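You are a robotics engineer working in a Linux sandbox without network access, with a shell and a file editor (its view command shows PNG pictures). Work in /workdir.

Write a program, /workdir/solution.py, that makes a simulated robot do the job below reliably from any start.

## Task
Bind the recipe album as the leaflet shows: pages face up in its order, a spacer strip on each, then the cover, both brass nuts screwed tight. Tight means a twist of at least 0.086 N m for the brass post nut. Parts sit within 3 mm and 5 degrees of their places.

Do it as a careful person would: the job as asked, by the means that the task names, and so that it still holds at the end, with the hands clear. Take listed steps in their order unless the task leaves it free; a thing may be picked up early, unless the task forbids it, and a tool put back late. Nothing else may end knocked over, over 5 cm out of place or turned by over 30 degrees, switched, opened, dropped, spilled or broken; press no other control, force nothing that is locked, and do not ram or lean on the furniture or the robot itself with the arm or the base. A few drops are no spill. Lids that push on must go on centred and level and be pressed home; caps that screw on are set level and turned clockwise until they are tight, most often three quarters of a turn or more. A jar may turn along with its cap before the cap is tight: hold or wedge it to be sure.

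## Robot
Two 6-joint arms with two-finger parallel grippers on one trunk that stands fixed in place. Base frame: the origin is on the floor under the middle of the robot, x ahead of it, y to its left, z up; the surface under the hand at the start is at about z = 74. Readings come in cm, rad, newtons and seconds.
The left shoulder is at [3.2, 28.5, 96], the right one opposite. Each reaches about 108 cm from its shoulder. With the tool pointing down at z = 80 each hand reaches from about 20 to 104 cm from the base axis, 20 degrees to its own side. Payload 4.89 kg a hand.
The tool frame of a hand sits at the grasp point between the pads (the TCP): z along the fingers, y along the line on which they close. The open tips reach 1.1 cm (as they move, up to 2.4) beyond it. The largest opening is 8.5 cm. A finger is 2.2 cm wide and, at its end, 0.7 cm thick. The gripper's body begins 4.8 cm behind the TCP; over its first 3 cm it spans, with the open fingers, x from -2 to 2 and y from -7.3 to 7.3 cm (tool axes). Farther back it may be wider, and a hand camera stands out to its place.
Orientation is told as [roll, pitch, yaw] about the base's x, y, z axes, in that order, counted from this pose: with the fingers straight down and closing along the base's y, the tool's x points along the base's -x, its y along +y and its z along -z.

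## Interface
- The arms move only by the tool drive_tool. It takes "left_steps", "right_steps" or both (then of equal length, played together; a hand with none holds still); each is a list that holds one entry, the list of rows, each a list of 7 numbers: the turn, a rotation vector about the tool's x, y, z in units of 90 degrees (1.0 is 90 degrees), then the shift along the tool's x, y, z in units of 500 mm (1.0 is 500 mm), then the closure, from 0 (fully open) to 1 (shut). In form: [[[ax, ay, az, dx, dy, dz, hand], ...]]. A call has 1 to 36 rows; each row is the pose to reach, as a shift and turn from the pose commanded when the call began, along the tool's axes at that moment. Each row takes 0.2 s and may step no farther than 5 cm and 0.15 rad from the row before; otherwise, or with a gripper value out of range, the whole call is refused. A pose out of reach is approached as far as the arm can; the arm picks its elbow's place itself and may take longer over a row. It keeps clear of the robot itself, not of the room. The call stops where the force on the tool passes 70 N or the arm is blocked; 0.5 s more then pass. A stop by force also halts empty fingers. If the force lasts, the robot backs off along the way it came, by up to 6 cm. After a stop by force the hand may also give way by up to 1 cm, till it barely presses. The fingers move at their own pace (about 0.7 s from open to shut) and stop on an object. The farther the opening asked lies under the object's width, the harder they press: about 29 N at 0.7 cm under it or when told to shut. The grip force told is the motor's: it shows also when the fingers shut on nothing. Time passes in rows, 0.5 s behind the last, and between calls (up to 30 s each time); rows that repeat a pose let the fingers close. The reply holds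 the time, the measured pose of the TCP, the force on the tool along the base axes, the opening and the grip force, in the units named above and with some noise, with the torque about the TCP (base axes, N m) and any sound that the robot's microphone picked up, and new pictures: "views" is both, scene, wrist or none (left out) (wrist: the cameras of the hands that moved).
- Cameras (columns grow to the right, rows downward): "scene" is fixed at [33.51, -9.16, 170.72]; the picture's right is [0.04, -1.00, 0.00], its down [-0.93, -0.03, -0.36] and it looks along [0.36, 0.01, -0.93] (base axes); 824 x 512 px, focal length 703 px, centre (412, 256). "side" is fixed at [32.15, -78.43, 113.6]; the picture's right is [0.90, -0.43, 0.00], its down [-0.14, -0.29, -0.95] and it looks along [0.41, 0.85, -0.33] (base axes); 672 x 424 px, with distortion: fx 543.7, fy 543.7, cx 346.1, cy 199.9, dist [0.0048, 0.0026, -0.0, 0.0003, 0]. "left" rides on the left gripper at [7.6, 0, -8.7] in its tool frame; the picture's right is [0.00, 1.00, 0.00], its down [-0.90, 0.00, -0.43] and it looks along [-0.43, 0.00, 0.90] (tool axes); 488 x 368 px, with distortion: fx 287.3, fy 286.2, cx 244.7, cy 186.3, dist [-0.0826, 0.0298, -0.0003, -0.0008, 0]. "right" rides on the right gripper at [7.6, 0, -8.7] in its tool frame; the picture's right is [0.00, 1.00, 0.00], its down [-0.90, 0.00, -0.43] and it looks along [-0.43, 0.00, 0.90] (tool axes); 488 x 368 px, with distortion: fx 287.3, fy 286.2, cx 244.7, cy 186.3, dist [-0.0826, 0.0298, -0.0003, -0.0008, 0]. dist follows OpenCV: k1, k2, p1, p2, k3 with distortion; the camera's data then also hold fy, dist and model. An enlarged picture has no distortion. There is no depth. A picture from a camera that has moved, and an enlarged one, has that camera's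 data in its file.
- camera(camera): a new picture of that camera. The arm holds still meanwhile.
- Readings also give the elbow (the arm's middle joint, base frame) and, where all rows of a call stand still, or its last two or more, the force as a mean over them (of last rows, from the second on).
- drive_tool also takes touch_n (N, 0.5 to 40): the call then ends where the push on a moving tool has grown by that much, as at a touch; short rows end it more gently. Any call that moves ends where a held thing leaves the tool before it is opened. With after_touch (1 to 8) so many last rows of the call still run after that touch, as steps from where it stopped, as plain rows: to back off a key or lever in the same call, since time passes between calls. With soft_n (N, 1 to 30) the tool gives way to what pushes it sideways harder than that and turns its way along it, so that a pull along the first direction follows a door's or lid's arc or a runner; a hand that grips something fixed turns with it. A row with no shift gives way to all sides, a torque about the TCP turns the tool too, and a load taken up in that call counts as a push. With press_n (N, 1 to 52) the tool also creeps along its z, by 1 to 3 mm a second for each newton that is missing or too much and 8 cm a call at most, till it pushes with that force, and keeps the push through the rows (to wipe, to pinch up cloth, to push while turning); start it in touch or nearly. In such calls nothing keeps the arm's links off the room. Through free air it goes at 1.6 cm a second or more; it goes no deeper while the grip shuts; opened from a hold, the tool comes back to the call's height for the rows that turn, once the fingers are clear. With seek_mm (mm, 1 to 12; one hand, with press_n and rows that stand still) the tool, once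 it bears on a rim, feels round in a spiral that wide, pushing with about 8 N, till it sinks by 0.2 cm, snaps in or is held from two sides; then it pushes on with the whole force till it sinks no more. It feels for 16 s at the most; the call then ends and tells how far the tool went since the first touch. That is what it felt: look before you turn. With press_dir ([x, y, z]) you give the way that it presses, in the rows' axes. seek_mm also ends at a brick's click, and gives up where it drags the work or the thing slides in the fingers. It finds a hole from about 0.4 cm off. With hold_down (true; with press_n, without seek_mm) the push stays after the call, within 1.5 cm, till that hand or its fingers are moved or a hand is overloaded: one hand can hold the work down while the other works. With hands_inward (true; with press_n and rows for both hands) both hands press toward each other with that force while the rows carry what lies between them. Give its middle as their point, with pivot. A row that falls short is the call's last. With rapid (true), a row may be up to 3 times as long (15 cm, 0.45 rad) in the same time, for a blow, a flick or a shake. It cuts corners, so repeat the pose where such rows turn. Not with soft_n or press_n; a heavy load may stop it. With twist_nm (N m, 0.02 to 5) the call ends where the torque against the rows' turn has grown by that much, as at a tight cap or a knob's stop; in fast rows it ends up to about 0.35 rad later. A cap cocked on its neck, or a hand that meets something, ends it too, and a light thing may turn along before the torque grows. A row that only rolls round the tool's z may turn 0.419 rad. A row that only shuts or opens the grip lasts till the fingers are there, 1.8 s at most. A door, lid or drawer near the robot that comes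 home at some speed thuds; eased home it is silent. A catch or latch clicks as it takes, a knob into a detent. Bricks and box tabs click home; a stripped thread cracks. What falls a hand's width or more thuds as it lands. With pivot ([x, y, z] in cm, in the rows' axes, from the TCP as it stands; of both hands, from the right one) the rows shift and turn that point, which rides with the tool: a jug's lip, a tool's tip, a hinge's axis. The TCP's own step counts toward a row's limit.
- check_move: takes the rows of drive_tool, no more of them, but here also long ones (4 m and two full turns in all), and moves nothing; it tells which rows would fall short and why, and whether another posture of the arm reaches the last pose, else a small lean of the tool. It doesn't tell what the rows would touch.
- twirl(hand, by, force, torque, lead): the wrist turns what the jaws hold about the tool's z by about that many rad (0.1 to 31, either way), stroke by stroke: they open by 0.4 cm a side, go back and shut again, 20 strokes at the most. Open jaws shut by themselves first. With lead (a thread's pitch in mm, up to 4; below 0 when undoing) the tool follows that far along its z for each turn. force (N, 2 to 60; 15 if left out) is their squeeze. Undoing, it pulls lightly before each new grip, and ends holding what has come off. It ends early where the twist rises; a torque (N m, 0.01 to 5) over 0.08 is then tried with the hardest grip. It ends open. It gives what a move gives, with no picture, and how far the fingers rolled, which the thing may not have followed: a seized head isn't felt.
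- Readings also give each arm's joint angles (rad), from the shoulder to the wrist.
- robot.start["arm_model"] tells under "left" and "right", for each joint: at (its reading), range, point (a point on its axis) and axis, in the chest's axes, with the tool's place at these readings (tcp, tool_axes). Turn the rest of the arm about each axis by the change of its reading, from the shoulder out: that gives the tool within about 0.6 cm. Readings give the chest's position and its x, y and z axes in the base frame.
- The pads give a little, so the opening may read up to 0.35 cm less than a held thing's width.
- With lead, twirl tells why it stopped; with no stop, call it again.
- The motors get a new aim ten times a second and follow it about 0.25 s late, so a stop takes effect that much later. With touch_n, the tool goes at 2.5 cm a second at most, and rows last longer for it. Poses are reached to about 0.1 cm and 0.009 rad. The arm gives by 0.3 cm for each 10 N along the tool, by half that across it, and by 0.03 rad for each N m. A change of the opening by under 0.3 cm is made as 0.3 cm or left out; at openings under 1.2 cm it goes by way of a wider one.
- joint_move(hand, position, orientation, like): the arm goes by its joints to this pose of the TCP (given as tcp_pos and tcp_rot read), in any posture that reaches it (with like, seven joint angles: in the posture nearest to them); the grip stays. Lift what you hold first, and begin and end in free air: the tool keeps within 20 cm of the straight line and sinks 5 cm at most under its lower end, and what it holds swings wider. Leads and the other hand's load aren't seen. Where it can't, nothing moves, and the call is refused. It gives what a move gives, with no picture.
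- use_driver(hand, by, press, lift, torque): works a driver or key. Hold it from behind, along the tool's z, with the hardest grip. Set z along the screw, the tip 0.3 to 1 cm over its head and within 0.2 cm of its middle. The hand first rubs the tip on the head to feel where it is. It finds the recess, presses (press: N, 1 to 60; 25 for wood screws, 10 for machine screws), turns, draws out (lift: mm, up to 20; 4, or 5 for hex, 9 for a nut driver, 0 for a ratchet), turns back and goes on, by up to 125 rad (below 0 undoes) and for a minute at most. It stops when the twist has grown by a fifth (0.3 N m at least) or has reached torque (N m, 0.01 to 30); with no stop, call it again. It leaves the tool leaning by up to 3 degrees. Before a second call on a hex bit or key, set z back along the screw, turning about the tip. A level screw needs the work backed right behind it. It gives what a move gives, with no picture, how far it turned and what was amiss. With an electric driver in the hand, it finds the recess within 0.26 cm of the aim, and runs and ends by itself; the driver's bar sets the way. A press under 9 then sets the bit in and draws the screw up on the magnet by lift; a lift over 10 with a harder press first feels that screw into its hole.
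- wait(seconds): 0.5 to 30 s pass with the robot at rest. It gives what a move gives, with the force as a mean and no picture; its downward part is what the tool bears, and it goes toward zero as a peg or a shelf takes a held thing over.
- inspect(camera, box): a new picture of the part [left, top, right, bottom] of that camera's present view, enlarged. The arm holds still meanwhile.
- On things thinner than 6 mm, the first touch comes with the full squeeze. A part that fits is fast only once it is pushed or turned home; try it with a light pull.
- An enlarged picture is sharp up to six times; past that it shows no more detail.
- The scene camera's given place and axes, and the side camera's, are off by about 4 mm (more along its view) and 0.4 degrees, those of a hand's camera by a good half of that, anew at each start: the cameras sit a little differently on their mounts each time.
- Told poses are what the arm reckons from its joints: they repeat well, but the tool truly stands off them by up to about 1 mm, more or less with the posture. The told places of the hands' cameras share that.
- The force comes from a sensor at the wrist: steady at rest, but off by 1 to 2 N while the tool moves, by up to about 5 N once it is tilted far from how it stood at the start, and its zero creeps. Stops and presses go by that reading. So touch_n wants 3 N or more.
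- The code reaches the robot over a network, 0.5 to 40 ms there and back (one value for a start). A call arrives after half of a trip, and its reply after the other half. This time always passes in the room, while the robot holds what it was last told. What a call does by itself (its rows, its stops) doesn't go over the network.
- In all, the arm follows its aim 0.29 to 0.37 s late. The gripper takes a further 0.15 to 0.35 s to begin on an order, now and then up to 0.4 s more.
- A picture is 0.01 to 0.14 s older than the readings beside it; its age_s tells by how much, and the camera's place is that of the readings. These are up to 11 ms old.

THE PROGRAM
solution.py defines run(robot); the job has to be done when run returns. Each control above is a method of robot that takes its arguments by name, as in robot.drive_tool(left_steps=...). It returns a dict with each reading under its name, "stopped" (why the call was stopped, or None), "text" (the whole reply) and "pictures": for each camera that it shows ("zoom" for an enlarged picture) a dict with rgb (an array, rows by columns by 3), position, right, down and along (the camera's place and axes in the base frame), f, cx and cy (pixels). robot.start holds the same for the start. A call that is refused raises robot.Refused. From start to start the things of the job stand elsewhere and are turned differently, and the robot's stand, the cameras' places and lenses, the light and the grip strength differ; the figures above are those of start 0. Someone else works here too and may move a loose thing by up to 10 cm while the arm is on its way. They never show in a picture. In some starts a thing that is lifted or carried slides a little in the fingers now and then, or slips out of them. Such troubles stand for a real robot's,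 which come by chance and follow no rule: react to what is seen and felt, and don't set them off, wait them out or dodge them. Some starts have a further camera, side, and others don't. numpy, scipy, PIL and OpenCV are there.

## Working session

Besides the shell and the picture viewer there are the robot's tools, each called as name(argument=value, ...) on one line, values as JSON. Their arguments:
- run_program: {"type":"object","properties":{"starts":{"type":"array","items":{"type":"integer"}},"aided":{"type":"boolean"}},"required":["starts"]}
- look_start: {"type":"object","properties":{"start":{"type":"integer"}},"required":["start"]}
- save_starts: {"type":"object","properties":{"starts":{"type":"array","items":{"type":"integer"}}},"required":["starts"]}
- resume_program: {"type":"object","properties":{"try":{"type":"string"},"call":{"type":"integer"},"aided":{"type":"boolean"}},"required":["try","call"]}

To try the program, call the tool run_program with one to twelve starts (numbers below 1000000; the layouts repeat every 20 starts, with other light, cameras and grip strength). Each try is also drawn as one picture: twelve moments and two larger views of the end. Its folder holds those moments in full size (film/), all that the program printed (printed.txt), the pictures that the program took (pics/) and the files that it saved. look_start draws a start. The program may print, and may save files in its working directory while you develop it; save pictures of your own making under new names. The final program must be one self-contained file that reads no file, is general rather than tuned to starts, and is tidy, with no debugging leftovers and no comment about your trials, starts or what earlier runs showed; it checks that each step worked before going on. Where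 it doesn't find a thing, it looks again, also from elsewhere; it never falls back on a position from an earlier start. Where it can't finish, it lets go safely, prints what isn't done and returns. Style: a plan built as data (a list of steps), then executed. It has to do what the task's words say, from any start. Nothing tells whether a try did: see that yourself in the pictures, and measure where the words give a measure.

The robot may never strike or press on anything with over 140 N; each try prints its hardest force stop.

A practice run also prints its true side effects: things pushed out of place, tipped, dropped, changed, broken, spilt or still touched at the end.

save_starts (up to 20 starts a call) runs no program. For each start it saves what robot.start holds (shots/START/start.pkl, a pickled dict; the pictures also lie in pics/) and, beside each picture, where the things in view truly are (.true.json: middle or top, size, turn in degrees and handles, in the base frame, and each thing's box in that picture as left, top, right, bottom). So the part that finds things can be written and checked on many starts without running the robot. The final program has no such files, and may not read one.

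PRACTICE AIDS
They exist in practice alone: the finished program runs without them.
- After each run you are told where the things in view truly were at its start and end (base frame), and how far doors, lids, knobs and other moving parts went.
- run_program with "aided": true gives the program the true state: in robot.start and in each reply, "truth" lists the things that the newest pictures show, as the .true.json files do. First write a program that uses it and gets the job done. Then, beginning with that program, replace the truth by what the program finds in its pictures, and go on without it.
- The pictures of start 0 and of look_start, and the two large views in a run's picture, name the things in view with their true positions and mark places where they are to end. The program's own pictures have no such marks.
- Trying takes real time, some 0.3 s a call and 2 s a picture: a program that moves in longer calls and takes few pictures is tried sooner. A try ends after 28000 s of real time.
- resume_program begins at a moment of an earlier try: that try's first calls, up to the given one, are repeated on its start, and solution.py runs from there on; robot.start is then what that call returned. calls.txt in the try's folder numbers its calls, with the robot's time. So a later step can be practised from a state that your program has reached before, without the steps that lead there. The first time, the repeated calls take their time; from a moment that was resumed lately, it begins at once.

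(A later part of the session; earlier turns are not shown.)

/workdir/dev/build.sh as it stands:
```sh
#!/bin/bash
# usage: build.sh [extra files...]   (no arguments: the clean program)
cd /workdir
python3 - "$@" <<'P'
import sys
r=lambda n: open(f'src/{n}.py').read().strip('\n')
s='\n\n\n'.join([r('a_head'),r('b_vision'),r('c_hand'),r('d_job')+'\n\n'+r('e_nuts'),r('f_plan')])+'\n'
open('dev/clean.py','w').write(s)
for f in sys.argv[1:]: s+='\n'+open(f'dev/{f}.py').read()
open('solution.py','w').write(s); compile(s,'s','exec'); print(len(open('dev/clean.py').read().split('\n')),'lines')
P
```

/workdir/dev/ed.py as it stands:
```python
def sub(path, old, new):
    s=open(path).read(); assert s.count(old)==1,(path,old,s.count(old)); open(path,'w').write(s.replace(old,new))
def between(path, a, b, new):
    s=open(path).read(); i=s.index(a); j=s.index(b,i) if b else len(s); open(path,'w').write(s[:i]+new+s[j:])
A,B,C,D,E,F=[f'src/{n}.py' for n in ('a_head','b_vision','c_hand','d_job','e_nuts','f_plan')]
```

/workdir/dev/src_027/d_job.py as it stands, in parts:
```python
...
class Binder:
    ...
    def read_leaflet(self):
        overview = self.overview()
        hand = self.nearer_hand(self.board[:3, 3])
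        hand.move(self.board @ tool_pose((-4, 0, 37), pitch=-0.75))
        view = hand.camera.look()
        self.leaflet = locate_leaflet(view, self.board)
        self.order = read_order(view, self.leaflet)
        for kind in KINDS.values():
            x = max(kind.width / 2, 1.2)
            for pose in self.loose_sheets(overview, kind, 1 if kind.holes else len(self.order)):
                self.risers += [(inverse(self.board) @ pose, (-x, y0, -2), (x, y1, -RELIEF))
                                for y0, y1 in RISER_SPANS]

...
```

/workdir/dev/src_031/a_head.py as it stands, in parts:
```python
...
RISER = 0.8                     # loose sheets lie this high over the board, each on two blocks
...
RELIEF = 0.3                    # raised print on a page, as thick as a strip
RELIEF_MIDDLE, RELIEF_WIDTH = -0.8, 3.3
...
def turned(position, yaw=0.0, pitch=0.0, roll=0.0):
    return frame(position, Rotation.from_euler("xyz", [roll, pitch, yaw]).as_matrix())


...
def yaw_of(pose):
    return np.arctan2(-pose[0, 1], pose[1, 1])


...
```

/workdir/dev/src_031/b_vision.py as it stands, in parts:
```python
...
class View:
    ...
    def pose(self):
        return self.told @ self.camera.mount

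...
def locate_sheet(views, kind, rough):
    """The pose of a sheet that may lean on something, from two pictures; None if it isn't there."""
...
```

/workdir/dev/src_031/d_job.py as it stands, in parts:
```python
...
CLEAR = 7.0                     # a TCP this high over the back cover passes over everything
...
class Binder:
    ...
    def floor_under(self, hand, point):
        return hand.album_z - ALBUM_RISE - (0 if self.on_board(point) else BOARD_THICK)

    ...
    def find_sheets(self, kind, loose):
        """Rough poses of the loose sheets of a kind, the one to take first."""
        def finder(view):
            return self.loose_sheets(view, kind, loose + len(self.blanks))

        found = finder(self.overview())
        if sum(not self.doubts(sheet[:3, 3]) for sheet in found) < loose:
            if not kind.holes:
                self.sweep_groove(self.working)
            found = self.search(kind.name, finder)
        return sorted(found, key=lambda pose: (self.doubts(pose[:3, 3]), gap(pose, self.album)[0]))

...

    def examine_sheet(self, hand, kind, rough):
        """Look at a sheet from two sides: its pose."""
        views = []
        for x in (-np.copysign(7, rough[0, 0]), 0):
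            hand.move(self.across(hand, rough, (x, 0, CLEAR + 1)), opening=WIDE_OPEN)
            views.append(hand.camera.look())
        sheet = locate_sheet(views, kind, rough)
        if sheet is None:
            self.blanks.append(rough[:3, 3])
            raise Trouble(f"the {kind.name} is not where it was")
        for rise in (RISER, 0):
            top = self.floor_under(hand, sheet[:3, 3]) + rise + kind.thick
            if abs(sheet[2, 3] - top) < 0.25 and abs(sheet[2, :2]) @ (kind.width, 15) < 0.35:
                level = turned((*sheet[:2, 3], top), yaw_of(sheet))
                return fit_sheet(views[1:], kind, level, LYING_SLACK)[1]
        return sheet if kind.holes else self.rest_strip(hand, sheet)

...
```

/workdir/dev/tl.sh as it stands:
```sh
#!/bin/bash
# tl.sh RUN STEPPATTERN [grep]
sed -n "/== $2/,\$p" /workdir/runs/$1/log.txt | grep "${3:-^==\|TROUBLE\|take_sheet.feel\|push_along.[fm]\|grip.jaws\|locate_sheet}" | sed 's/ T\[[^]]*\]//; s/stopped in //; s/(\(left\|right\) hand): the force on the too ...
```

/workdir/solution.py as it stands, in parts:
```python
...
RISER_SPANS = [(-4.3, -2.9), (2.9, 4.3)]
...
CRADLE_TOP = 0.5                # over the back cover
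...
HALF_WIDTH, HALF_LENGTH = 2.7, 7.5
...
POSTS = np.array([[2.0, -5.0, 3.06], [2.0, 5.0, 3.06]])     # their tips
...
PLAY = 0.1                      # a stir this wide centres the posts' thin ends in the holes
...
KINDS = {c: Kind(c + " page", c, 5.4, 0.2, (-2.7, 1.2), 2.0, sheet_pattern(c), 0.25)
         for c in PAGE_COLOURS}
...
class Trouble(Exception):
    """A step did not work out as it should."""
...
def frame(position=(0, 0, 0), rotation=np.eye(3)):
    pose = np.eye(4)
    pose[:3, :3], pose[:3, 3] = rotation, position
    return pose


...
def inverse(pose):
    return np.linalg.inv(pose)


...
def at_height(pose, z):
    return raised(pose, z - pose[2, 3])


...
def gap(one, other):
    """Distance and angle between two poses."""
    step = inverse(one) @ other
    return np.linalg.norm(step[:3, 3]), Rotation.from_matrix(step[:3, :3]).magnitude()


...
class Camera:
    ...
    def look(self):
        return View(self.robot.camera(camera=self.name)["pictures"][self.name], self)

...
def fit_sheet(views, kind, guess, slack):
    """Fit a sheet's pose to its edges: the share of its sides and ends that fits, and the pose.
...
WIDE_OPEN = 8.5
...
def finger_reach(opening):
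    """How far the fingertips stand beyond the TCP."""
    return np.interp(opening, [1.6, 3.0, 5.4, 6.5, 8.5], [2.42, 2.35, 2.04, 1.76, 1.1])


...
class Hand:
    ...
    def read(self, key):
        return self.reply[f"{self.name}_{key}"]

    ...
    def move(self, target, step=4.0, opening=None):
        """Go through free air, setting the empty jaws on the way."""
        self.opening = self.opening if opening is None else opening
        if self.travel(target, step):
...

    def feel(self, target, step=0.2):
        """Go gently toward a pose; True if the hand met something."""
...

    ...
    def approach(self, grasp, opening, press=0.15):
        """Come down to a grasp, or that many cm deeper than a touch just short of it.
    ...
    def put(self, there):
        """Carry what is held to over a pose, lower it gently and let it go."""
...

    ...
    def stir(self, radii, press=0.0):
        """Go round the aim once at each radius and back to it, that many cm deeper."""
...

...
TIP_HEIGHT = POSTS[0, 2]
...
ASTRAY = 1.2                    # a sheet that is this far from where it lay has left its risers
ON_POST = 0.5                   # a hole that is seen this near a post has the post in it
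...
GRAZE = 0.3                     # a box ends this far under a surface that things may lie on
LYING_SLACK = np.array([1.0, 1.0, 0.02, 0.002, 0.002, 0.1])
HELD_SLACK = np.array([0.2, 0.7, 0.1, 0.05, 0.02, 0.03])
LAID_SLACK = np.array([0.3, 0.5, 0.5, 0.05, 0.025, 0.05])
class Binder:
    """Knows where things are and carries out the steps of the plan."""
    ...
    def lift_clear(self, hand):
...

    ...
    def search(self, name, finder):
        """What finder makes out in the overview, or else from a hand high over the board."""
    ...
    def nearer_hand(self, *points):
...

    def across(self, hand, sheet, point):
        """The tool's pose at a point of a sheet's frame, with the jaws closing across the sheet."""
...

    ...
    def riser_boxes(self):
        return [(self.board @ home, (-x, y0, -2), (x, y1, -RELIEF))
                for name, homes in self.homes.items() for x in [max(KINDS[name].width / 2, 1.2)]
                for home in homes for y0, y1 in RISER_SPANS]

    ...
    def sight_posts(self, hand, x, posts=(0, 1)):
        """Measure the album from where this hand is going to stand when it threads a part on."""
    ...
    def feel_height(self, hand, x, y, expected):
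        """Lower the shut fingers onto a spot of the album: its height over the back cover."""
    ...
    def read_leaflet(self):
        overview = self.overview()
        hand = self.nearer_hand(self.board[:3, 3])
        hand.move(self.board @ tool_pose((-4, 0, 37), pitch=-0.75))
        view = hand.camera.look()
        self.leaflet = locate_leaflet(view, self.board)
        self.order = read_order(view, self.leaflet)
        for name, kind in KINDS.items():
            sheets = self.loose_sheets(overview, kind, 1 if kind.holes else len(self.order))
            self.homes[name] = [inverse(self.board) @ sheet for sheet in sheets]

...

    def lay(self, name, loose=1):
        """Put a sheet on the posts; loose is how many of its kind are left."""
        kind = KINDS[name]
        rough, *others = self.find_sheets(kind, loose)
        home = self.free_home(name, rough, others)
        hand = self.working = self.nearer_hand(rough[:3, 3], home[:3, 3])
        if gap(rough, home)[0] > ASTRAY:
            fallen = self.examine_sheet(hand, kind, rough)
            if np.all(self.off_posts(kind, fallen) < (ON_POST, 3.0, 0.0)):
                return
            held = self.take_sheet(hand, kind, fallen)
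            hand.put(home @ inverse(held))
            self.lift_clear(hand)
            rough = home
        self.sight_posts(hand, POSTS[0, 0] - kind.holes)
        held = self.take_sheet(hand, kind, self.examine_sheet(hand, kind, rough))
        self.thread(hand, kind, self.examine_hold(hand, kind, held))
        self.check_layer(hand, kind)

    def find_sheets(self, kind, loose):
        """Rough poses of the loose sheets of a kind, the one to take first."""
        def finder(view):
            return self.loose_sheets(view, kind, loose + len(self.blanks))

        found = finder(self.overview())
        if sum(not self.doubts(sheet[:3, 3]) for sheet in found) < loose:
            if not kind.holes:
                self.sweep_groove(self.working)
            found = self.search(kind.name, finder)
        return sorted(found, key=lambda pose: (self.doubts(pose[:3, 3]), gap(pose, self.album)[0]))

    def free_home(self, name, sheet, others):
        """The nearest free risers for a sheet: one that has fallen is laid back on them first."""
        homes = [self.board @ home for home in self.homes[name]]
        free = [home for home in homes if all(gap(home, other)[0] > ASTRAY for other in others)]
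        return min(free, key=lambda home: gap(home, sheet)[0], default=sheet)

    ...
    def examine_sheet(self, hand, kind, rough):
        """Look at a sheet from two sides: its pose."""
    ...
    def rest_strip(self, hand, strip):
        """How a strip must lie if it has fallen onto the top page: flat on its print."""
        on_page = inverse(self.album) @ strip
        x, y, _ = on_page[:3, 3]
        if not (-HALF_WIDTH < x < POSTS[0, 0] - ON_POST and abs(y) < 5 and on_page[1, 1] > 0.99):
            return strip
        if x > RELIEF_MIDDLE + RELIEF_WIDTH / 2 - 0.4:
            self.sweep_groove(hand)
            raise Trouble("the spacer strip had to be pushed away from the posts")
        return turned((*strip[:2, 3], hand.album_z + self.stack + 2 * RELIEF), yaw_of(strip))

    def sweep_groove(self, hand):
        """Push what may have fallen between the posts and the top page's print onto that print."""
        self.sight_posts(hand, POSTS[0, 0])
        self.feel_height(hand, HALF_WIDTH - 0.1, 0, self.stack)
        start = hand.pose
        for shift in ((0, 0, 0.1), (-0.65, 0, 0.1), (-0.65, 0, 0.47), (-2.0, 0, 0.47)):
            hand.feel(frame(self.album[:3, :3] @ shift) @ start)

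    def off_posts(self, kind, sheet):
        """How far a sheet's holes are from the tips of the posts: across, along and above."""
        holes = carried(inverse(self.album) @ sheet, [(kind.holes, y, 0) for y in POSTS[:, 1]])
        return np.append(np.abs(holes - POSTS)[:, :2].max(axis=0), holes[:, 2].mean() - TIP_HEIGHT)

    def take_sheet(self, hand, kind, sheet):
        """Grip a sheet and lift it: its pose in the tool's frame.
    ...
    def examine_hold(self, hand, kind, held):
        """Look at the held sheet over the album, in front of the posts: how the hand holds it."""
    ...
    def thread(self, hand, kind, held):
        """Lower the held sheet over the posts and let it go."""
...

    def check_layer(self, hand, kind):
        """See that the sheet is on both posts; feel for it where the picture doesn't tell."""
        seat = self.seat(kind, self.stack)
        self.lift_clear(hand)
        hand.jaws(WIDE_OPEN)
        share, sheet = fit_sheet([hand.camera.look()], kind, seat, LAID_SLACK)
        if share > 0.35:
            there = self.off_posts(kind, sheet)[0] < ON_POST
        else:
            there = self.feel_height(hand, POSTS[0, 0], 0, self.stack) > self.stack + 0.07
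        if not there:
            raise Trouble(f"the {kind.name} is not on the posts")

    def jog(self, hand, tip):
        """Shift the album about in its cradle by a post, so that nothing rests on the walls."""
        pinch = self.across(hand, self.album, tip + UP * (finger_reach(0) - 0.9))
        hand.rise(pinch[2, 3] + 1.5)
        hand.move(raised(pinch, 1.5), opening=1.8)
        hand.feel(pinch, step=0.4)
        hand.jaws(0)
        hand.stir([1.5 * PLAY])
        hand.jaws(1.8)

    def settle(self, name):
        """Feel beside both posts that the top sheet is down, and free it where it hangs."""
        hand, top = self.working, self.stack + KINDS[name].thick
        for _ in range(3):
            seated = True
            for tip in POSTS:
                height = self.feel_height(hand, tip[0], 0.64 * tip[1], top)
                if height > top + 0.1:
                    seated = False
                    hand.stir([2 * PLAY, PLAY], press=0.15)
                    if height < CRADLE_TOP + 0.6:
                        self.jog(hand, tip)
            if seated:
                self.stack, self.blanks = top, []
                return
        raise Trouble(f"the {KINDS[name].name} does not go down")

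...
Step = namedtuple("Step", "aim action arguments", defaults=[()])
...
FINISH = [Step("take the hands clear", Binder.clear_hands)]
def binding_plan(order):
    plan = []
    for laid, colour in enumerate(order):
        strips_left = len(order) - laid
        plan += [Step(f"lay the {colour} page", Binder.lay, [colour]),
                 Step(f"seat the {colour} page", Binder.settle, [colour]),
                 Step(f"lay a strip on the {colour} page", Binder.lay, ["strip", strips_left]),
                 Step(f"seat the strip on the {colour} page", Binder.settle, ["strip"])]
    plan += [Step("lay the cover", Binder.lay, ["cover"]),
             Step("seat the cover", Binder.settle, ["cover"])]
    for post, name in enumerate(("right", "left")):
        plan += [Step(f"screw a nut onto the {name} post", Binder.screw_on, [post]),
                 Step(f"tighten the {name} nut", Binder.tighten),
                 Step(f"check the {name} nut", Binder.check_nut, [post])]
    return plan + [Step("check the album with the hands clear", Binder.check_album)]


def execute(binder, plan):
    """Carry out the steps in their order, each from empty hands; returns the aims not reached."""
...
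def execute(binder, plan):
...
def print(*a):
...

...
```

```bash
cd /workdir; dev/tl.sh 031_start98 'lay a strip on the red' '^==\|TROUBLE\|sweep_groove\|locate_sheet\|fit_album\|feel_height.feel\|felt' 40; echo; dev/tl.sh 031_start106 'lay a strip on the pink' '^==\|TROUBLE\|sweep_groove\|locate_sheet\|fit_album\|feel_height.feel\|felt\|grip.jaws' 60
```

```text
== lay a strip on the red page after call 120
    > fit_album [74.13 -4.1  76.46] r[0.  0.  0.2] mount [ 0.05 -0.01 -0.34] r[0.  0.3 0.2]
    > locate_sheet [65.61 -4.05 76.12] r[-0.1  0.  -0.1]
!! TROUBLE DROP
== lay a strip on the red page after call 144
    > locate_sheet [75.01 -5.29 77.28] r[ 0.3  0.1 -0.2]
    > fit_album [74.12 -4.09 76.46] r[0.  0.  0.2] mount [ 0.05 -0.01 -0.34] r[0.  0.3 0.2]
  #160 233.9 r feel_height.feel p[76.75,-4.1,79.07] r[0.0,0.004,1.567] F[0.3,-0.3,1.1] op 0.0 STOP row 19 touch
    > feel_height y 0 felt 0.19 expected 0.20
  #161 235.0 r sweep_groove.feel p[76.78,-4.11,79.18] r[0.0,0.004,1.567] F[0.9,0.0,0.6] op 0.0 
  #162 236.6 r sweep_groove.feel p[76.15,-4.13,79.2] r[0.0,0.004,1.567] F[0.2,0.1,-0.3] op 0.0 
  #163 237.9 r sweep_groove.feel p[76.13,-4.13,79.5] r[0.0,0.004,1.567] F[0.7,-0.4,0.0] op 0.0 
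  #164 239.8 r sweep_groove.feel p[75.26,-4.14,79.68] r[0.0,0.004,1.567] F[0.3,0.1,2.6] op 0.0 STOP row 7 touch
!! TROUBLE the spacer strip had to be pushed away from the posts
== lay a strip on the red page after call 164
    > locate_sheet [74.7  -5.27 77.3 ] r[ 0.2  0.1 -0.1]
    > fit_album [74.09 -4.11 76.46] r[ 0.   0.  -0.1] mount [ 0.05 -0.01 -0.34] r[0.  0.3 0.2]
  #180 260.2 r feel_height.feel p[76.72,-4.18,79.06] r[0.0,-0.002,1.567] F[0.8,0.1,1.0] op 0.0 STOP row 19 touch
    > feel_height y 0 felt 0.18 expected 0.20
  #181 261.3 r sweep_groove.feel p[76.7,-4.17,79.16] r[0.0,-0.002,1.567] F[0.4,-0.4,0.1] op 0.0 
  #182 262.9 r sweep_groove.feel p[76.12,-4.24,79.18] r[-0.001,-0.002,1.567] F[0.6,-0.5,0.1] op 0.0 
  #183 264.1 r sweep_groove.feel p[76.13,-4.22,79.5] r[0.0,-0.002,1.567] F[0.8,-0.1,-0.4] op 0.0 
  #184 266.0 r sweep_groove.feel p[75.29,-4.22,79.63] r[0.0,-0.002,1.567] F[0.5,0.3,1.7] op 0.0 STOP row 7 touch
!! TROUBLE the spacer strip had to be pushed away from the posts
== lay a strip on the red page after call 184
    > locate_sheet [74.65 -5.25 77.29] r[ 0.   0.5 -0.1]
    > fit_album [74.08 -4.08 76.46] r[ 0.   0.  -0.1] mount [ 0.05 -0.01 -0.34] r[0.  0.3 0.2]
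  #200 287.5 r feel_height.feel p[76.71,-4.13,79.08] r[-0.002,0.002,1.569] F[0.4,-0.5,1.1] op 0.0 STOP row 19 touch
    > feel_height y 0 felt 0.20 expected 0.20
  #201 288.5 r sweep_groove.feel p[76.71,-4.14,79.18] r[-0.002,0.002,1.569] F[0.5,-1.1,-0.1] op 0.0 
  #202 290.2 r sweep_groove.feel p[76.11,-4.14,79.18] r[-0.003,0.002,1.569] F[0.9,-0.3,-0.3] op 0.0 
  #203 291.4 r sweep_groove.feel p[76.1,-4.14,79.5] r[-0.002,0.002,1.569] F[0.7,-0.4,0.0] op 0.0 
  #204 293.5 r sweep_groove.feel p[75.06,-4.15,79.69] r[-0.002,0.002,1.569] F[0.2,-0.6,0.3] op 0.0 STOP row 8 touch
!! TROUBLE the spacer strip had to be pushed away from the posts
== lay a strip on the red page after call 204
    > locate_sheet [74.76 -5.28 77.29] r[-0.  -0.1 -0.2]
    > fit_album [74.08 -4.07 76.46] r[ 0.   0.  -0.1] mount [ 0.05 -0.01 -0.34] r[0.  0.3 0.2]
  #220 314.2 r feel_height.feel p[76.68,-4.14,79.07] r[-0.002,-0.002,1.569] F[0.3,-0.6,1.1] op 0.0 STOP row 19 touch
    > feel_height y 0 felt 0.19 expected 0.20
  #221 315.3 r sweep_groove.feel p[76.67,-4.13,79.18] r[-0.002,-0.002,1.569] F[0.5,-0.4,0.1] op 0.0 

== lay a strip on the pink page after call 636
    > fit_album [64.85  1.07 76.49] r[0.  0.  0.7] mount [-0.27 -0.23 -0.03] r[-0.1  0.1  0.1]
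    > locate_sheet [ 52.13 -22.03  76.11] r[-0.   0.3  0.4]
  #654 970.9 r grip.jaws p[52.21,-22.05,78.04] r[-0.003,0.002,1.578] F[0.4,-0.6,1.3] op 1.39 
!! TROUBLE DROP
== lay a strip on the pink page after call 660
    > locate_sheet [65.91 -0.1  78.72] r[-0.1 21.8  0.4]
    > fit_album [64.86  0.93 76.51] r[0.  0.  0.4] mount [ 0.08 -0.1   0.54] r[-0.  -0.1 -0.1]
  #676 999.9 l feel_height.feel p[67.43,0.93,80.57] r[-0.002,-0.002,-1.562] F[0.1,0.3,1.2] op 0.0 STOP row 12 touch
    > feel_height y 0 felt 1.64 expected 1.70
  #677 1001.0 l sweep_groove.feel p[67.45,0.93,80.66] r[-0.002,-0.002,-1.562] F[-0.1,0.6,0.5] op 0.0 
  #678 1002.8 l sweep_groove.feel p[66.81,0.93,80.7] r[-0.002,-0.002,-1.562] F[1.0,-0.1,0.8] op 0.0 
  #679 1004.1 l sweep_groove.feel p[66.83,0.95,81.0] r[-0.002,-0.002,-1.562] F[0.0,0.3,0.3] op 0.0 
  #680 1005.6 l sweep_groove.feel p[66.35,0.9,81.08] r[-0.002,-0.002,-1.562] F[0.2,0.3,0.7] op 0.0 STOP row 5 touch
!! TROUBLE the spacer strip had to be pushed away from the posts
== lay a strip on the pink page after call 680
    > locate_sheet [65.79 -0.04 78.6 ] r[1.1 1.  0.5]
    > fit_album [64.79  1.09 76.49] r[0.  0.  0.6] mount [-0.27 -0.23 -0.03] r[-0.1  0.1  0.1]
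  #696 1025.6 r feel_height.feel p[67.47,1.1,80.53] r[-0.005,-0.002,1.58] F[0.4,-0.5,2.5] op 0.0 STOP row 13 touch
    > feel_height y 0 felt 1.62 expected 1.70
  #697 1026.8 r sweep_groove.feel p[67.47,1.09,80.65] r[-0.005,-0.002,1.58] F[0.7,-0.8,1.4] op 0.0 
  #698 1028.5 r sweep_groove.feel p[66.86,1.09,80.61] r[-0.005,-0.002,1.58] F[1.1,-0.4,0.5] op 0.0 
  #699 1029.8 r sweep_groove.feel p[66.84,1.09,80.99] r[-0.005,-0.002,1.58] F[1.4,0.0,0.4] op 0.0 
  #700 1031.6 r sweep_groove.feel p[66.23,1.09,81.1] r[-0.009,-0.002,1.579] F[0.9,-0.8,2.0] op 0.0 STOP row 6 touch
!! TROUBLE the spacer strip had to be pushed away from the posts
== lay a strip on the pink page after call 700
    > locate_sheet [65.49 -0.05 78.86] r[-0.   0.7  0.3]
    > fit_album [64.8   0.95 76.51] r[0.  0.  0.3] mount [ 0.08 -0.1   0.54] r[-0.  -0.1 -0.1]
  #716 1052.0 l feel_height.feel p[67.4,1.02,80.58] r[0.0,0.005,-1.569] F[0.5,0.0,1.4] op 0.0 STOP row 12 touch
    > feel_height y 0 felt 1.65 expected 1.70
  #717 1053.1 l sweep_groove.feel p[67.4,1.01,80.67] r[0.002,0.014,-1.569] F[0.2,0.0,0.5] op 0.0 
  #718 1054.8 l sweep_groove.feel p[66.75,1.01,80.67] r[0.002,0.004,-1.569] F[0.3,0.3,0.1] op 0.0 
  #719 1056.2 l sweep_groove.feel p[66.75,1.02,80.99] r[0.002,0.005,-1.569] F[0.2,0.0,-0.1] op 0.0 
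  #720 1057.6 l sweep_groove.feel p[66.33,1.03,81.02] r[0.002,0.004,-1.569] F[0.3,-0.1,1.0] op 0.0 STOP row 5 touch
!! TROUBLE the spacer strip had to be pushed away from the posts
== lay a strip on the pink page after call 720
    > locate_sheet [65.7  -0.06 78.88] r[0.5 0.3 0.3]
    > fit_album [64.77  0.93 76.51] r[0.  0.  0.1] mount [ 0.08 -0.1   0.54] r[-0.  -0.1 -0.1]
  #736 1077.7 l feel_height.feel p[67.4,0.97,80.56] r[0.002,0.002,-1.571] F[0.3,0.2,1.7] op 0.0 STOP row 12 touch
    > feel_height y 0 felt 1.63 expected 1.70
  #737 1078.8 l sweep_groove.feel p[67.38,0.95,80.65] r[0.004,0.002,-1.571] F[0.1,0.3,0.7] op 0.0 
  #738 1080.5 l sweep_groove.feel p[66.84,0.95,80.68] r[0.004,0.002,-1.571] F[0.7,0.3,0.3] op 0.0 
  #739 1081.8 l sweep_groove.feel p[66.78,0.99,81.03] r[0.004,0.002,-1.571] F[0.5,0.1,0.0] op 0.0 
  #740 1083.4 l sweep_groove.feel p[66.25,1.0,81.09] r[0.002,0.002,-1.571] F[0.7,-0.2,0.6] op 0.0 STOP row 5 touch
!! TROUBLE the spacer strip had to be pushed away from the posts
== lay a strip on the pink page after call 740
    > locate_sheet [65.44 -0.07 78.9 ] r[0.4 0.6 0.2]
    > fit_album [64.78  0.9  76.51] r[0.  0.  0.2] mount [ 0.08 -0.1   0.54] r[-0.  -0.1 -0.1]
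  #756 1103.7 l feel_height.feel p[67.43,0.94,80.57] r[0.0,0.005,-1.569] F[0.1,-0.3,1.6] op 0.0 STOP row 12 touch
    > feel_height y 0 felt 1.64 expected 1.70
  #757 1104.9 l sweep_groove.feel p[67.42,0.91,80.67] r[0.0,0.005,-1.567] F[0.2,-0.1,0.5] op 0.0 
  #758 1106.6 l sweep_groove.feel p[66.81,0.94,80.67] r[0.002,0.005,-1.567] F[0.4,-0.1,0.5] op 0.0 
  #759 1107.9 l sweep_groove.feel p[66.81,0.94,81.04] r[0.0,0.005,-1.567] F[0.6,0.0,0.2] op 0.0 
  #760 1109.5 l sweep_groove.feel p[66.24,0.96,81.09] r[0.0,0.005,-1.569] F[0.3,-0.1,2.3] op 0.0 STOP row 5 touch
!! TROUBLE the spacer strip had to be pushed away from the posts
== lay a strip on the pink page after call 760
    > locate_sheet [65.44 -0.07 78.87] r[0.3 0.7 0.2]
    > fit_album [64.79  0.94 76.51] r[0.  0.  0.2] mount [ 0.08 -0.1   0.54] r[-0.  -0.1 -0.1]
  #776 1129.4 l feel_height.feel p[67.42,1.0,80.56] r[0.005,0.002,-1.569] F[0.3,-0.2,1.5] op 0.0 STOP row 12 touch
    > feel_height y 0 felt 1.63 expected 1.70
```

```bash
cd /workdir; python3 - <<'E'
exec(open('dev/ed.py').read())
between(D,'    def lay(self, name, loose=1):','    def find_sheets(', '''    def lay(self, name, loose=1):
        """Add a sheet to the stack; loose is how many of its kind are left."""
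        kind = KINDS[name]
        hand = self.bring(kind, *self.find_sheets(kind, loose))
        self.check_layer(hand, kind)
        for _ in range(4):
            if self.settle(hand, self.stack + kind.thick):
                self.stack += kind.thick
                self.working, self.blanks = hand, []
                return
            self.check_layer(hand, kind)
        raise Trouble(f"the {kind.name} does not go down")

    def bring(self, kind, rough, *others):
        """Get a sheet onto the posts: the hand that did it."""
        home = self.free_home(kind, rough, others)
        hand = self.nearer_hand(rough[:3, 3], home[:3, 3])
        if gap(rough, home)[0] > ASTRAY:
            fallen = self.examine_sheet(hand, kind, rough)
            if fallen[2, 2] > 0.97 and np.all(self.off_posts(kind, fallen) < (ON_POST, 1.0, -0.4)):
                self.sight_posts(hand, POSTS[0, 0] - kind.holes)
                return hand
            held = self.take_sheet(hand, kind, fallen)
            hand.put(home @ inverse(held))
            self.lift_clear(hand)
            rough = home
        self.sight_posts(hand, POSTS[0, 0] - kind.holes)
        held = self.take_sheet(hand, kind, self.examine_sheet(hand, kind, rough))
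        self.thread(hand, kind, self.examine_hold(hand, kind, held))
        return hand

''')
sub(D,'def free_home(self, name, sheet, others):','def free_home(self, kind, sheet, others):')
sub(D,'for home in self.homes[name]]','for home in self.homes[kind.name]]')
sub(D,'''        for name, kind in KINDS.items():
''','''        for kind in KINDS.values():
''')
sub(D,'self.homes[name] = [inverse','self.homes[kind.name] = [inverse')
sub(D,'''                for name, homes in self.homes.items() for x in [max(KINDS[name].width / 2, 1.2)]
                for home in homes for y0, y1 in RISER_SPANS]''','''                for kind in KINDS.values() for x in [max(kind.width / 2, 1.2)]
                for home in self.homes[kind.name] for y0, y1 in RISER_SPANS]''')
between(D,'    def sweep_groove(','    def off_posts(', '''    def rake_groove(self, hand):
        """With one pad, topple what lies between the posts and the print, and pull it onto that."""
        opening = 2 * HALF_WIDTH + 1.1
        self.sight_posts(hand, POSTS[0, 0])
        spot = (POSTS[0, 0] + 0.15 - opening / 2, 0, self.stack + finger_reach(opening) - 0.3)
        if hand.approach(self.across(hand, self.album, spot), opening, press=0):
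            start = hand.pose
            for x, z in RAKE_PATH:
                hand.feel(frame(self.album[:3, :3] @ (x, 0, z)) @ start, step=0.3)

''')
s=open(D).read().replace('sweep_groove','rake_groove').replace('had to be pushed away from the posts','had to be pulled away from the posts'); open(D,'w').write(s)
sub(D,'RELIEF_WIDTH / 2 - 0.4:','RELIEF_WIDTH / 2 - 0.3:')
sub(D,'''LYING_SLACK =''','''RAKE_PATH = [(0, 1), (-1.8, 1), (0, 1), (0, 0.1), (-1.1, 0.1), (-1.1, 0.4), (-2.3, 0.4)]    # x, z
LYING_SLACK =''')
between(D,'    def check_layer(','    def jog(', '''    def check_layer(self, hand, kind):
        """See that the sheet is on both posts; feel for it where the picture doesn't tell."""
        seat = self.seat(kind, self.stack)
        self.lift_clear(hand)
        hand.move(at_height(self.across(hand, seat, (0, 0, 0)), hand.aim[2, 3]), opening=WIDE_OPEN)
        share, sheet = fit_sheet([hand.camera.look()], kind, seat, LAID_SLACK)
        if share > 0.35:
            there = self.off_posts(kind, sheet)[0] < ON_POST
        else:
            there = self.feel_height(hand, HALF_WIDTH - 0.1, 0, self.stack) > self.stack + 0.07
        if not there:
            raise Trouble(f"the {kind.name} is not on the posts")

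''')
between(D,'    def settle(',None,'''    def settle(self, hand, top):
        """Feel beside both posts whether the stack is down to this height; free it where not."""
        down = True
        for tip in POSTS:
            height = self.feel_height(hand, tip[0], 0.64 * tip[1], top)
            if height > TIP_HEIGHT - 0.1:
                raise Trouble("a sheet lies on top of the posts")
            if height > top + 0.1:
                down = False
                hand.stir([2 * PLAY, PLAY], press=0.15)
                if height < CRADLE_TOP + 0.6:
                    self.jog(hand, tip)
        return down
''')
between(F,'        strips_left =','    for post, name in', '''        strips_left = len(order) - laid
        plan += [Step(f"lay the {colour} page", Binder.lay, [colour]),
                 Step(f"lay a strip on the {colour} page", Binder.lay, ["strip", strips_left])]
    plan += [Step("lay the cover", Binder.lay, ["cover"])]
''')
E
cat > dev/mkres.py <<'E'
# mkres.py RUN CALL NSTEPS : solution.py that carries on from the step which began after that call
import sys,pickle,base64,os
run,call,n=sys.argv[1],int(sys.argv[2]),int(sys.argv[3])
aim,st=pickle.load(open(f'runs/{run}/rec.pkl','rb'))['states'][call]
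open('dev/res.py','w').write(f'''
import base64
def dev_run(robot):
    st = pickle.loads(base64.b64decode({base64.b64encode(pickle.dumps(st))!r}))
    b = Binder(robot); vars(b).update(st['b']); b.scene.mount, b.scene.grey = st['scene']; b.working = b.hands['left']
    b.homes = {{(KINDS[k].name if k in KINDS else k): v for k, v in b.homes.items()}}
    for k, h in b.hands.items(): (h.camera.mount, h.camera.grey), h.album_z = st['hands'][k]
    plan = binding_plan(b.order); i = [s.aim for s in plan].index({aim!r})
    print(execute(b, plan[i:i + {n}] + FINISH))
''')
os.system('dev/build.sh rec res')
E
dev/build.sh; awk 'length>100{print FILENAME": "FNR": "length}' src/*.py; python3 dev/mkres.py 030_start92 510 1
python3 - <<'E'
import glob,re
for f in sorted(glob.glob('/workdir/runs/0[23]*/log.txt')):
    if f.split('/')[-2][:3]<'022': continue
    for l in open(f):
        m=re.search(r'feel_height y (-?3.2) felt (\S+) expected (\S+)',l)
        if m and float(m[2])>2.6: print(f.split('/')[-2],m[0])
        m=re.search(r'fit_sheet (\w+ \w+) zs0.5 .*share (\S+)',l)
        if m and float(m[2])<=0.35: print(f.split('/')[-2],m[1],m[2])
E
```

```text
1463 lines
1463 lines
030_start92 feel_height y -3.2 felt 2.85 expected 1.50
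030_start92 feel_height y 3.2 felt 2.74 expected 1.50
030_start92 feel_height y -3.2 felt 2.74 expected 1.50
030_start92 feel_height y 3.2 felt 2.69 expected 1.50
030_start92 feel_height y -3.2 felt 2.73 expected 1.50
030_start92 feel_height y 3.2 felt 2.69 expected 1.50
030_start92 feel_height y -3.2 felt 2.69 expected 1.50
030_start92 feel_height y 3.2 felt 2.69 expected 1.50
031_start107 feel_height y -3.2 felt 3.20 expected 0.70
```

resume_program(try="030_start92", call=510, aided=true)

```text
start 92: the program ran to its end; ended at 857 s after 90 calls; force stops 0; side effects: none; picture: runs/032_start92/film.png
truly, at the start (base frame, cm): red recipe page middle [82.7, 24.0, 76.1], turned -90.0 degrees; spacer strip middle [65.5, 1.0, 76.0], turned -90.0 degrees; yellow recipe page middle [82.7, -22.0, 76.1], turned -90.0 degrees; spacer strip middle [61.0, 1.0, 76.0], turned -90.0 degrees; teal recipe page middle [63.3, 24.0, 76.1], turned -90.0 degrees; spacer strip middle [65.5, -22.0, 76.0], turned -90.0 degrees; pink recipe page middle [73.0, 24.0, 76.1], turned -90.0 degrees; spacer strip middle [61.0, -22.0, 76.0], turned -90.0 degrees; album title cover middle [73.5, -22.0, 76.0], turned -90.0 degrees; brass post nut middle [87.3, -11.0, 75.6], turned -58.0 degrees; brass post nut middle [81.6, -7.8, 75.6], turned 78.0 degrees; album back cover middle [74.0, 1.0, 77.9], turned -90.0 degrees; grey project board middle [73.0, 1.0, 75.5], turned -90.0 degrees
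truly, at the end (base frame, cm): red recipe page middle [74.3, 1.0, 76.8], turned -90.0 degrees; spacer strip middle [76.3, 1.0, 76.9], turned -90.0 degrees; yellow recipe page middle [74.4, 1.0, 77.3], turned -90.0 degrees; spacer strip middle [76.3, 0.9, 77.4], turned -90.0 degrees; teal recipe page middle [74.4, 0.9, 77.8], turned -90.0 degrees; spacer strip middle [76.3, 1.0, 77.9], turned -90.0 degrees; pink recipe page middle [73.3, 24.0, 76.1], turned -90.0 degrees; spacer strip middle [61.2, -21.9, 76.0], turned -90.0 degrees; album title cover middle [73.7, -22.0, 76.0], turned -90.0 degrees; brass post nut middle [87.5, -11.0, 75.6], turned -58.0 degrees; brass post nut middle [81.8, -7.8, 75.6], turned 78.0 degrees
Trying to lay a strip on the teal page: the move was stopped in row 3 (left hand): the held thing left the tool.
[]
clock 857.3 real 246 calls 91
```

```bash
cd /workdir; dev/tl.sh 032_start92 'lay a strip' '^==\|TROUBLE\|rake_groove\|locate_sheet\|approach.feel\|felt\|grip.jaws\|rise.move' 60; python3 dev/mkres.py 030_start98 309 1
```

```text
== lay a strip on the teal page after call 0
  #1 733.2 r rise.move p[76.32,0.96,83.52] r[-0.002,0.002,1.572] F[-0.1,1.0,-0.1] op 1.48 
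  #9 743.5 l rise.move p[76.3,1.13,83.54] r[-0.003,0.002,-1.573] F[0.1,-0.1,0.0] op 8.51 
  #13 749.0 l approach.feel p[73.22,1.08,79.36] r[-0.002,0.002,-1.573] F[-0.5,0.2,1.0] op 6.52 STOP row 7 touch
  #15 751.6 l rake_groove.feel p[73.22,1.18,80.33] r[-0.003,0.002,-1.573] F[0.0,-0.4,0.0] op 6.52 
  #16 753.8 l rake_groove.feel p[71.46,1.09,80.33] r[-0.003,0.002,-1.573] F[0.2,0.1,0.6] op 6.52 
  #17 756.0 l rake_groove.feel p[73.26,1.03,80.32] r[-0.003,0.002,-1.573] F[-0.3,0.0,0.6] op 6.52 
  #18 757.6 l rake_groove.feel p[73.21,1.08,79.42] r[-0.003,0.002,-1.573] F[0.0,0.0,0.7] op 6.52 
  #19 759.2 l rake_groove.feel p[72.11,1.13,79.41] r[-0.003,0.002,-1.573] F[0.2,-0.4,0.9] op 6.52 
  #20 760.4 l rake_groove.feel p[72.11,1.14,79.73] r[-0.003,0.002,-1.573] F[-0.3,0.1,0.7] op 6.52 
  #21 761.7 l rake_groove.feel p[71.81,1.05,79.84] r[-0.002,0.002,-1.573] F[0.5,-0.2,1.4] op 6.55 STOP row 4 touch
  #22 762.9 l rise.move p[71.8,1.04,83.54] r[-0.003,0.002,-1.573] F[0.1,-0.1,0.2] op 6.52 
    > locate_sheet [74.51  0.51 78.28] r[ 0.4  0.6 -0.2]
  #32 777.9 l approach.feel p[74.52,0.51,80.3] r[-0.003,0.002,-1.573] F[0.0,0.2,1.5] op 2.41 STOP row 7 touch
  #34 780.3 l grip.jaws p[74.45,0.48,80.37] r[-0.007,0.002,-1.572] F[-2.3,0.3,5.1] op 1.4 
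  #35 781.4 l rise.move p[74.53,0.48,82.74] r[-0.004,0.002,-1.573] F[0.0,0.0,0.1] op 0.45 STOP row 3 (left hand): the held thing left the tool; the co
!! TROUBLE the move was row 3 (left hand): the held thing left the tool
== lay a strip on the teal page after call 36
  #37 783.6 l rise.move p[74.52,0.48,83.46] r[-0.004,0.002,-1.573] F[-0.1,-0.2,0.3] op 1.37 
    > locate_sheet [74.52  0.52 78.31] r[0.5 0.4 0.2]
  #47 798.9 l approach.feel p[74.55,-1.84,80.31] r[-0.004,0.003,-1.564] F[-0.3,-0.1,1.1] op 2.41 STOP row 7 touch
  #49 801.3 l grip.jaws p[74.51,-1.86,80.35] r[-0.005,0.002,-1.566] F[-2.2,-0.2,4.6] op 1.4 
  #50 802.5 l rise.move p[74.58,-1.85,82.81] r[-0.004,0.003,-1.564] F[0.1,-0.2,0.1] op 1.4 
  #56 810.9 l rise.move p[65.79,-1.33,83.57] r[-0.007,0.004,-1.564] F[-0.2,-0.1,0.1] op 2.27 
  #62 814.4 l rise.move p[76.3,1.14,83.49] r[0.0,0.003,-1.564] F[-0.3,0.1,0.4] op 8.48 
    > locate_sheet [65.76  1.04 76.12] r[0.4 0.  0.2]
  #70 823.7 l approach.feel p[65.77,1.07,78.0] r[0.0,0.003,-1.567] F[-0.2,-0.4,1.1] op 2.44 
  #71 825.1 l grip.jaws p[65.77,1.07,78.01] r[0.0,0.003,-1.567] F[-0.2,-0.1,1.2] op 1.4 
  #72 826.7 l rise.move p[65.75,1.04,82.85] r[0.0,0.003,-1.567] F[-0.1,0.0,0.3] op 1.4 
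  #80 839.8 l rise.move p[76.28,1.07,83.54] r[-0.002,-0.005,-1.568] F[0.0,0.0,0.1] op 2.27 
    > feel_height y -3.2 felt 1.42 expected 1.50
  #86 848.1 l rise.move p[76.3,-2.24,82.2] r[-0.002,-0.002,-1.574] F[-0.3,0.5,0.0] op 0.0 
    > feel_height y 3.2 felt 1.44 expected 1.50
== take the hands clear after call 88
  #89 853.6 l rise.move p[76.32,4.16,83.5] r[-0.002,-0.002,-1.574] F[0.0,0.2,0.5] op 0.0 
1463 lines
```

resume_program(try="030_start98", call=309, aided=true)

```text
start 98: the program ran to its end; ended at 569 s after 79 calls; force stops 0; side effects: none; picture: runs/033_start98/film.png
truly, at the start (base frame, cm): red recipe page middle [82.7, 19.0, 76.1], turned -90.0 degrees; spacer strip middle [65.5, -4.0, 76.0], turned -90.0 degrees; yellow recipe page middle [82.7, -27.0, 76.1], turned -90.0 degrees; spacer strip middle [61.0, -4.0, 76.0], turned -90.0 degrees; teal recipe page middle [63.3, 19.0, 76.1], turned -90.0 degrees; spacer strip middle [65.5, -27.0, 76.0], turned -90.0 degrees; pink recipe page middle [73.0, 19.0, 76.1], turned -90.0 degrees; spacer strip middle [61.0, -27.0, 76.0], turned -90.0 degrees; album title cover middle [73.5, -27.0, 76.0], turned -90.0 degrees; brass post nut middle [90.9, 13.0, 74.8], turned -10.0 degrees; brass post nut middle [87.8, -9.9, 75.6], turned -172.0 degrees; album back cover middle [74.0, -4.0, 77.9], turned -90.0 degrees; grey project board middle [73.0, -4.0, 75.5], turned -90.0 degrees
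truly, at the end (base frame, cm): red recipe page middle [74.0, -3.9, 76.8], turned -90.0 degrees; spacer strip middle [76.1, -3.9, 76.9], turned -90.0 degrees; yellow recipe page middle [74.1, -4.0, 77.3], turned -90.0 degrees; spacer strip middle [76.1, -3.9, 77.4], turned -90.0 degrees; teal recipe page middle [63.3, 19.0, 76.1], turned -90.0 degrees; spacer strip middle [65.5, -27.0, 76.0], turned -90.0 degrees; pink recipe page middle [73.0, 19.0, 76.1], turned -90.0 degrees; spacer strip middle [61.0, -27.0, 76.0], turned -90.0 degrees; album title cover middle [73.5, -27.0, 76.0], turned -90.0 degrees; brass post nut middle [90.9, 13.0, 74.8], turned -10.0 degrees; brass post nut middle [87.8, -9.9, 75.6], turned -172.0 degrees
Trying to lay a strip on the yellow page: the spacer strip had to be pulled away from the posts.
[]
clock 569.0 real 184 calls 80
```

```bash
cd /workdir; dev/tl.sh 033_start98 'lay a strip' '^==\|TROUBLE\|rake_groove\|locate_sheet\|fit_album\|grip.jaws' 20; python3 - <<'E'
exec(open('dev/ed.py').read())
sub(D,'''RAKE_PATH = [(0, 1), (-1.8, 1), (0, 1), (0, 0.1), (-1.1, 0.1), (-1.1, 0.4), (-2.3, 0.4)]    # x, z''','''RAKE_PATH = [(0, 1), (-1.8, 1), (0, 1), (0, 0.1), (-1.15, 0.1)]     # x and z from the page's spine''')
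E
python3 dev/mkres.py 031_start106 660 1
```

```text
== lay a strip on the yellow page after call 0
    > locate_sheet [75.21 -4.89 77.73] r[-0.1 21.9  0.1]
    > fit_album [74.17 -4.03 76.47] r[0.  0.  0.1] mount [ 0.08  0.   -0.35] r[0.1 0.2 0.1]
  #19 481.0 r rake_groove.feel p[73.24,-3.91,79.85] r[-0.001,-0.003,1.569] F[0.5,-0.3,0.1] op 6.53 
  #20 483.2 r rake_groove.feel p[71.36,-3.91,79.87] r[0.0,-0.003,1.569] F[1.5,-0.7,0.3] op 6.53 
  #21 485.5 r rake_groove.feel p[73.13,-3.9,79.84] r[0.0,-0.003,1.569] F[0.4,0.0,0.2] op 6.53 
  #22 486.9 r rake_groove.feel p[73.14,-3.9,78.94] r[-0.001,-0.003,1.569] F[0.6,-0.1,1.1] op 6.53 
  #23 488.6 r rake_groove.feel p[72.05,-3.89,79.02] r[-0.001,-0.003,1.569] F[0.8,-0.5,-0.2] op 6.53 
  #24 489.8 r rake_groove.feel p[72.04,-3.89,79.33] r[-0.001,-0.003,1.569] F[0.8,-0.3,-0.2] op 6.53 
  #25 491.2 r rake_groove.feel p[71.64,-3.89,79.41] r[-0.001,-0.003,1.571] F[0.8,-0.5,1.0] op 6.53 STOP row 4 touch
!! TROUBLE the spacer strip had to be pulled away from the posts
== lay a strip on the yellow page after call 25
    > locate_sheet [74.77 -4.91 77.9 ] r[-0.3  0.5 -0.1]
  #38 509.8 r grip.jaws p[74.7,-4.83,79.89] r[0.0,-0.006,1.569] F[-2.3,-0.3,6.2] op 1.39 
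    > fit_album [74.23 -4.02 76.47] r[ 0.   0.  -0.1] mount [ 0.08  0.   -0.35] r[0.1 0.2 0.1]
    > locate_sheet [66.06 -4.14 76.12] r[ 0.1 -0.2 -0.1]
  #60 534.0 r grip.jaws p[66.07,-4.16,78.05] r[-0.002,-0.009,1.567] F[0.6,-0.3,0.9] op 1.39 
== take the hands clear after call 77
1463 lines
```

resume_program(try="031_start106", call=660, aided=true)

```text
start 106: the program ran to its end; ended at 1088 s after 77 calls; force stops 0; side effects: none; picture: runs/034_start106/film.png
truly, at the start (base frame, cm): red recipe page middle [72.7, 24.0, 76.1], turned -90.0 degrees; spacer strip middle [55.5, 1.0, 76.0], turned -90.0 degrees; yellow recipe page middle [72.7, -22.0, 76.1], turned -90.0 degrees; spacer strip middle [51.0, 1.0, 76.0], turned -90.0 degrees; teal recipe page middle [53.3, 24.0, 76.1], turned -90.0 degrees; spacer strip middle [55.5, -22.0, 76.0], turned -90.0 degrees; pink recipe page middle [63.0, 24.0, 76.1], turned -90.0 degrees; spacer strip middle [51.0, -22.0, 76.0], turned -90.0 degrees; album title cover middle [63.5, -22.0, 76.0], turned -90.0 degrees; brass post nut middle [69.2, 2.7, 75.6], turned 91.0 degrees; brass post nut middle [75.3, -5.6, 75.6], turned 87.0 degrees; album back cover middle [64.0, 1.0, 77.9], turned -90.0 degrees; grey project board middle [63.0, 1.0, 75.5], turned -90.0 degrees; album leaflet middle [90.6, -0.8, 87.3], turned -87.0 degrees
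truly, at the end (base frame, cm): red recipe page middle [64.9, 1.0, 76.8], turned -89.0 degrees; spacer strip middle [66.9, 1.0, 76.9], turned -89.0 degrees; yellow recipe page middle [64.9, 1.0, 77.3], turned -89.0 degrees; spacer strip middle [66.9, 1.0, 77.4], turned -89.0 degrees; teal recipe page middle [65.0, 0.9, 77.8], turned -89.0 degrees; spacer strip middle [66.9, 0.9, 77.9], turned -90.0 degrees; pink recipe page middle [65.0, 0.9, 78.3], turned -89.0 degrees; spacer strip middle [66.9, 1.0, 78.4], turned -89.0 degrees; album title cover middle [64.6, -21.8, 76.0], turned -89.0 degrees; brass post nut middle [70.0, 2.8, 75.6], turned 91.0 degrees; brass post nut middle [76.2, -5.4, 75.6], turned 87.0 degrees
Trying to lay a strip on the pink page: the spacer strip had to be pulled away from the posts.
[]
clock 1087.8 real 280 calls 78
```

```bash
cd /workdir; python3 - <<'E'
exec(open('dev/ed.py').read())
sub(D,'(-1.15, 0.1)]     #','(-1.3, 0.1)]      #')
between(D,'    def examine_sheet(','    def rake_groove(','''    def sight_sheet(self, hand, kind, rough):
        """Look at a sheet from two sides: its pose."""
        views = []
        for x in (-np.copysign(7, rough[0, 0]), 0):
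            hand.move(self.across(hand, rough, (x, 0, CLEAR + 1)), opening=WIDE_OPEN)
            views.append(hand.camera.look())
        sheet = locate_sheet(views, kind, rough)
        if sheet is None:
            self.blanks.append(rough[:3, 3])
            raise Trouble(f"the {kind.name} is not where it was")
        for rise in (RISER, 0):
            top = self.floor_under(hand, sheet[:3, 3]) + rise + kind.thick
            if abs(sheet[2, 3] - top) < 0.25 and abs(sheet[2, :2]) @ (kind.width, 15) < 0.35:
                level = turned((*sheet[:2, 3], top), yaw_of(sheet))
                return fit_sheet(views[1:], kind, level, LYING_SLACK)[1]
        return sheet

    def rest_strip(self, hand, strip):
        """Have a strip that has fallen onto the top page lie flat on its print: its pose."""
        def flat(pose):
            return turned((*pose[:2, 3], hand.album_z + self.stack + 2 * RELIEF), yaw_of(pose))

        on_page = inverse(self.album) @ strip
        x, y, _ = on_page[:3, 3]
        if not (-HALF_WIDTH < x < POSTS[0, 0] - ON_POST and abs(y) < 5 and on_page[1, 1] > 0.99):
            return strip
        if x > RELIEF_MIDDLE + RELIEF_WIDTH / 2 - 0.4:
            self.rake_groove(hand)
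            strip = self.sight_sheet(hand, KINDS["strip"], flat(strip))
        return flat(strip)

''')
s=open(D).read().replace('examine_sheet','sight_sheet'); open(D,'w').write(s)
sub(D,'''            held = self.take_sheet(hand, kind, fallen)
''','''            if not kind.holes:
                fallen = self.rest_strip(hand, fallen)
            held = self.take_sheet(hand, kind, fallen)
''')
E
awk 'length>100{print FILENAME": "FNR": "length}' src/*.py; dev/build.sh rec drop f_sheets; grep -h "Trying\|Not done" runs/031_start10[79]/log.txt | grep -v DROP | cut -c1-140; python3 dev/nh.py 031 'no room' | cut -c1-200 | head -30
```

```text
1468 lines
PRINT Trying to lay a strip on the yellow page: there was no room for the fingers beside the spacer strip.
PRINT Trying to lay a strip on the yellow page: there was no room for the fingers beside the spacer strip.
PRINT Trying to lay the yellow page: the right hand did not get a proper hold.
PRINT Trying to lay the yellow page: there was no room for the fingers beside the yellow page.
PRINT Trying to lay the yellow page: there was no room for the fingers beside the yellow page.
PRINT Trying to lay a strip on the yellow page: there was no room for the fingers beside the spacer strip.
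PRINT Trying to lay a strip on the yellow page: there was no room for the fingers beside the spacer strip.
106 151 spacer est [-4.8  2.  -1. ] [ 0.  1. -1.] true [-4.7  2.  -1.3] -1.0 180 | z77.49 F0.0,0.5,1.0 op0.0 | z77.58 F-0.2,-0.2,0.4 op0.0
107 305 spacer est [-5.7  1.7 -1. ] [ 0.  0. -0.] true [-5.6  1.6 -1.3] 0.0 0 | z77.49 F0.0,-0.4,0.8 op0.0 | z77.59 F-0.3,-0.4,-0.1 op0.0
107 323 spacer est [-5.5  3.1 -1. ] [ 1.  0. -0.] true [-5.5  3.  -1.3] 0.0 0 | z77.48 F0.3,-0.1,1.1 op0.0 | z77.57 F0.1,0.0,-0.2 op0.0
109 254 yellow est [  5.1 -23.5  -0.6] [  0. -10.  -8.] true [  5.2 -23.3  -0.6] -7.0 9 | z77.44 F0.1,0.2,0.8 op0.0 | z77.6 F0.4,0.3,-0.5 op0.0
109 277 yellow est [  4.8 -25.9  -0.8] [ 1. -9. -6.] true [  4.9 -25.8  -0.6] -6.0 9 | z77.43 F0.3,-0.1,0.6 op0.0 | z77.57 F0.2,0.0,-0.5 op0.0
109 378 spacer est [-4.5  2.3 -1. ] [ 0. -0.  1.] true [-4.3  2.2 -1.3] 1.0 0 | z77.48 F0.6,-0.3,1.6 op0.0 | z77.69 F0.4,-0.3,1.0 op0.0
109 391 spacer est [-4.4  4.6 -1.1] [-0.  0.  1.] true [-4.3  4.6 -1.3] 1.0 0 | z77.46 F0.0,-0.3,1.8 op0.0 | z77.7 F0.3,-0.3,0.9 op0.0
```

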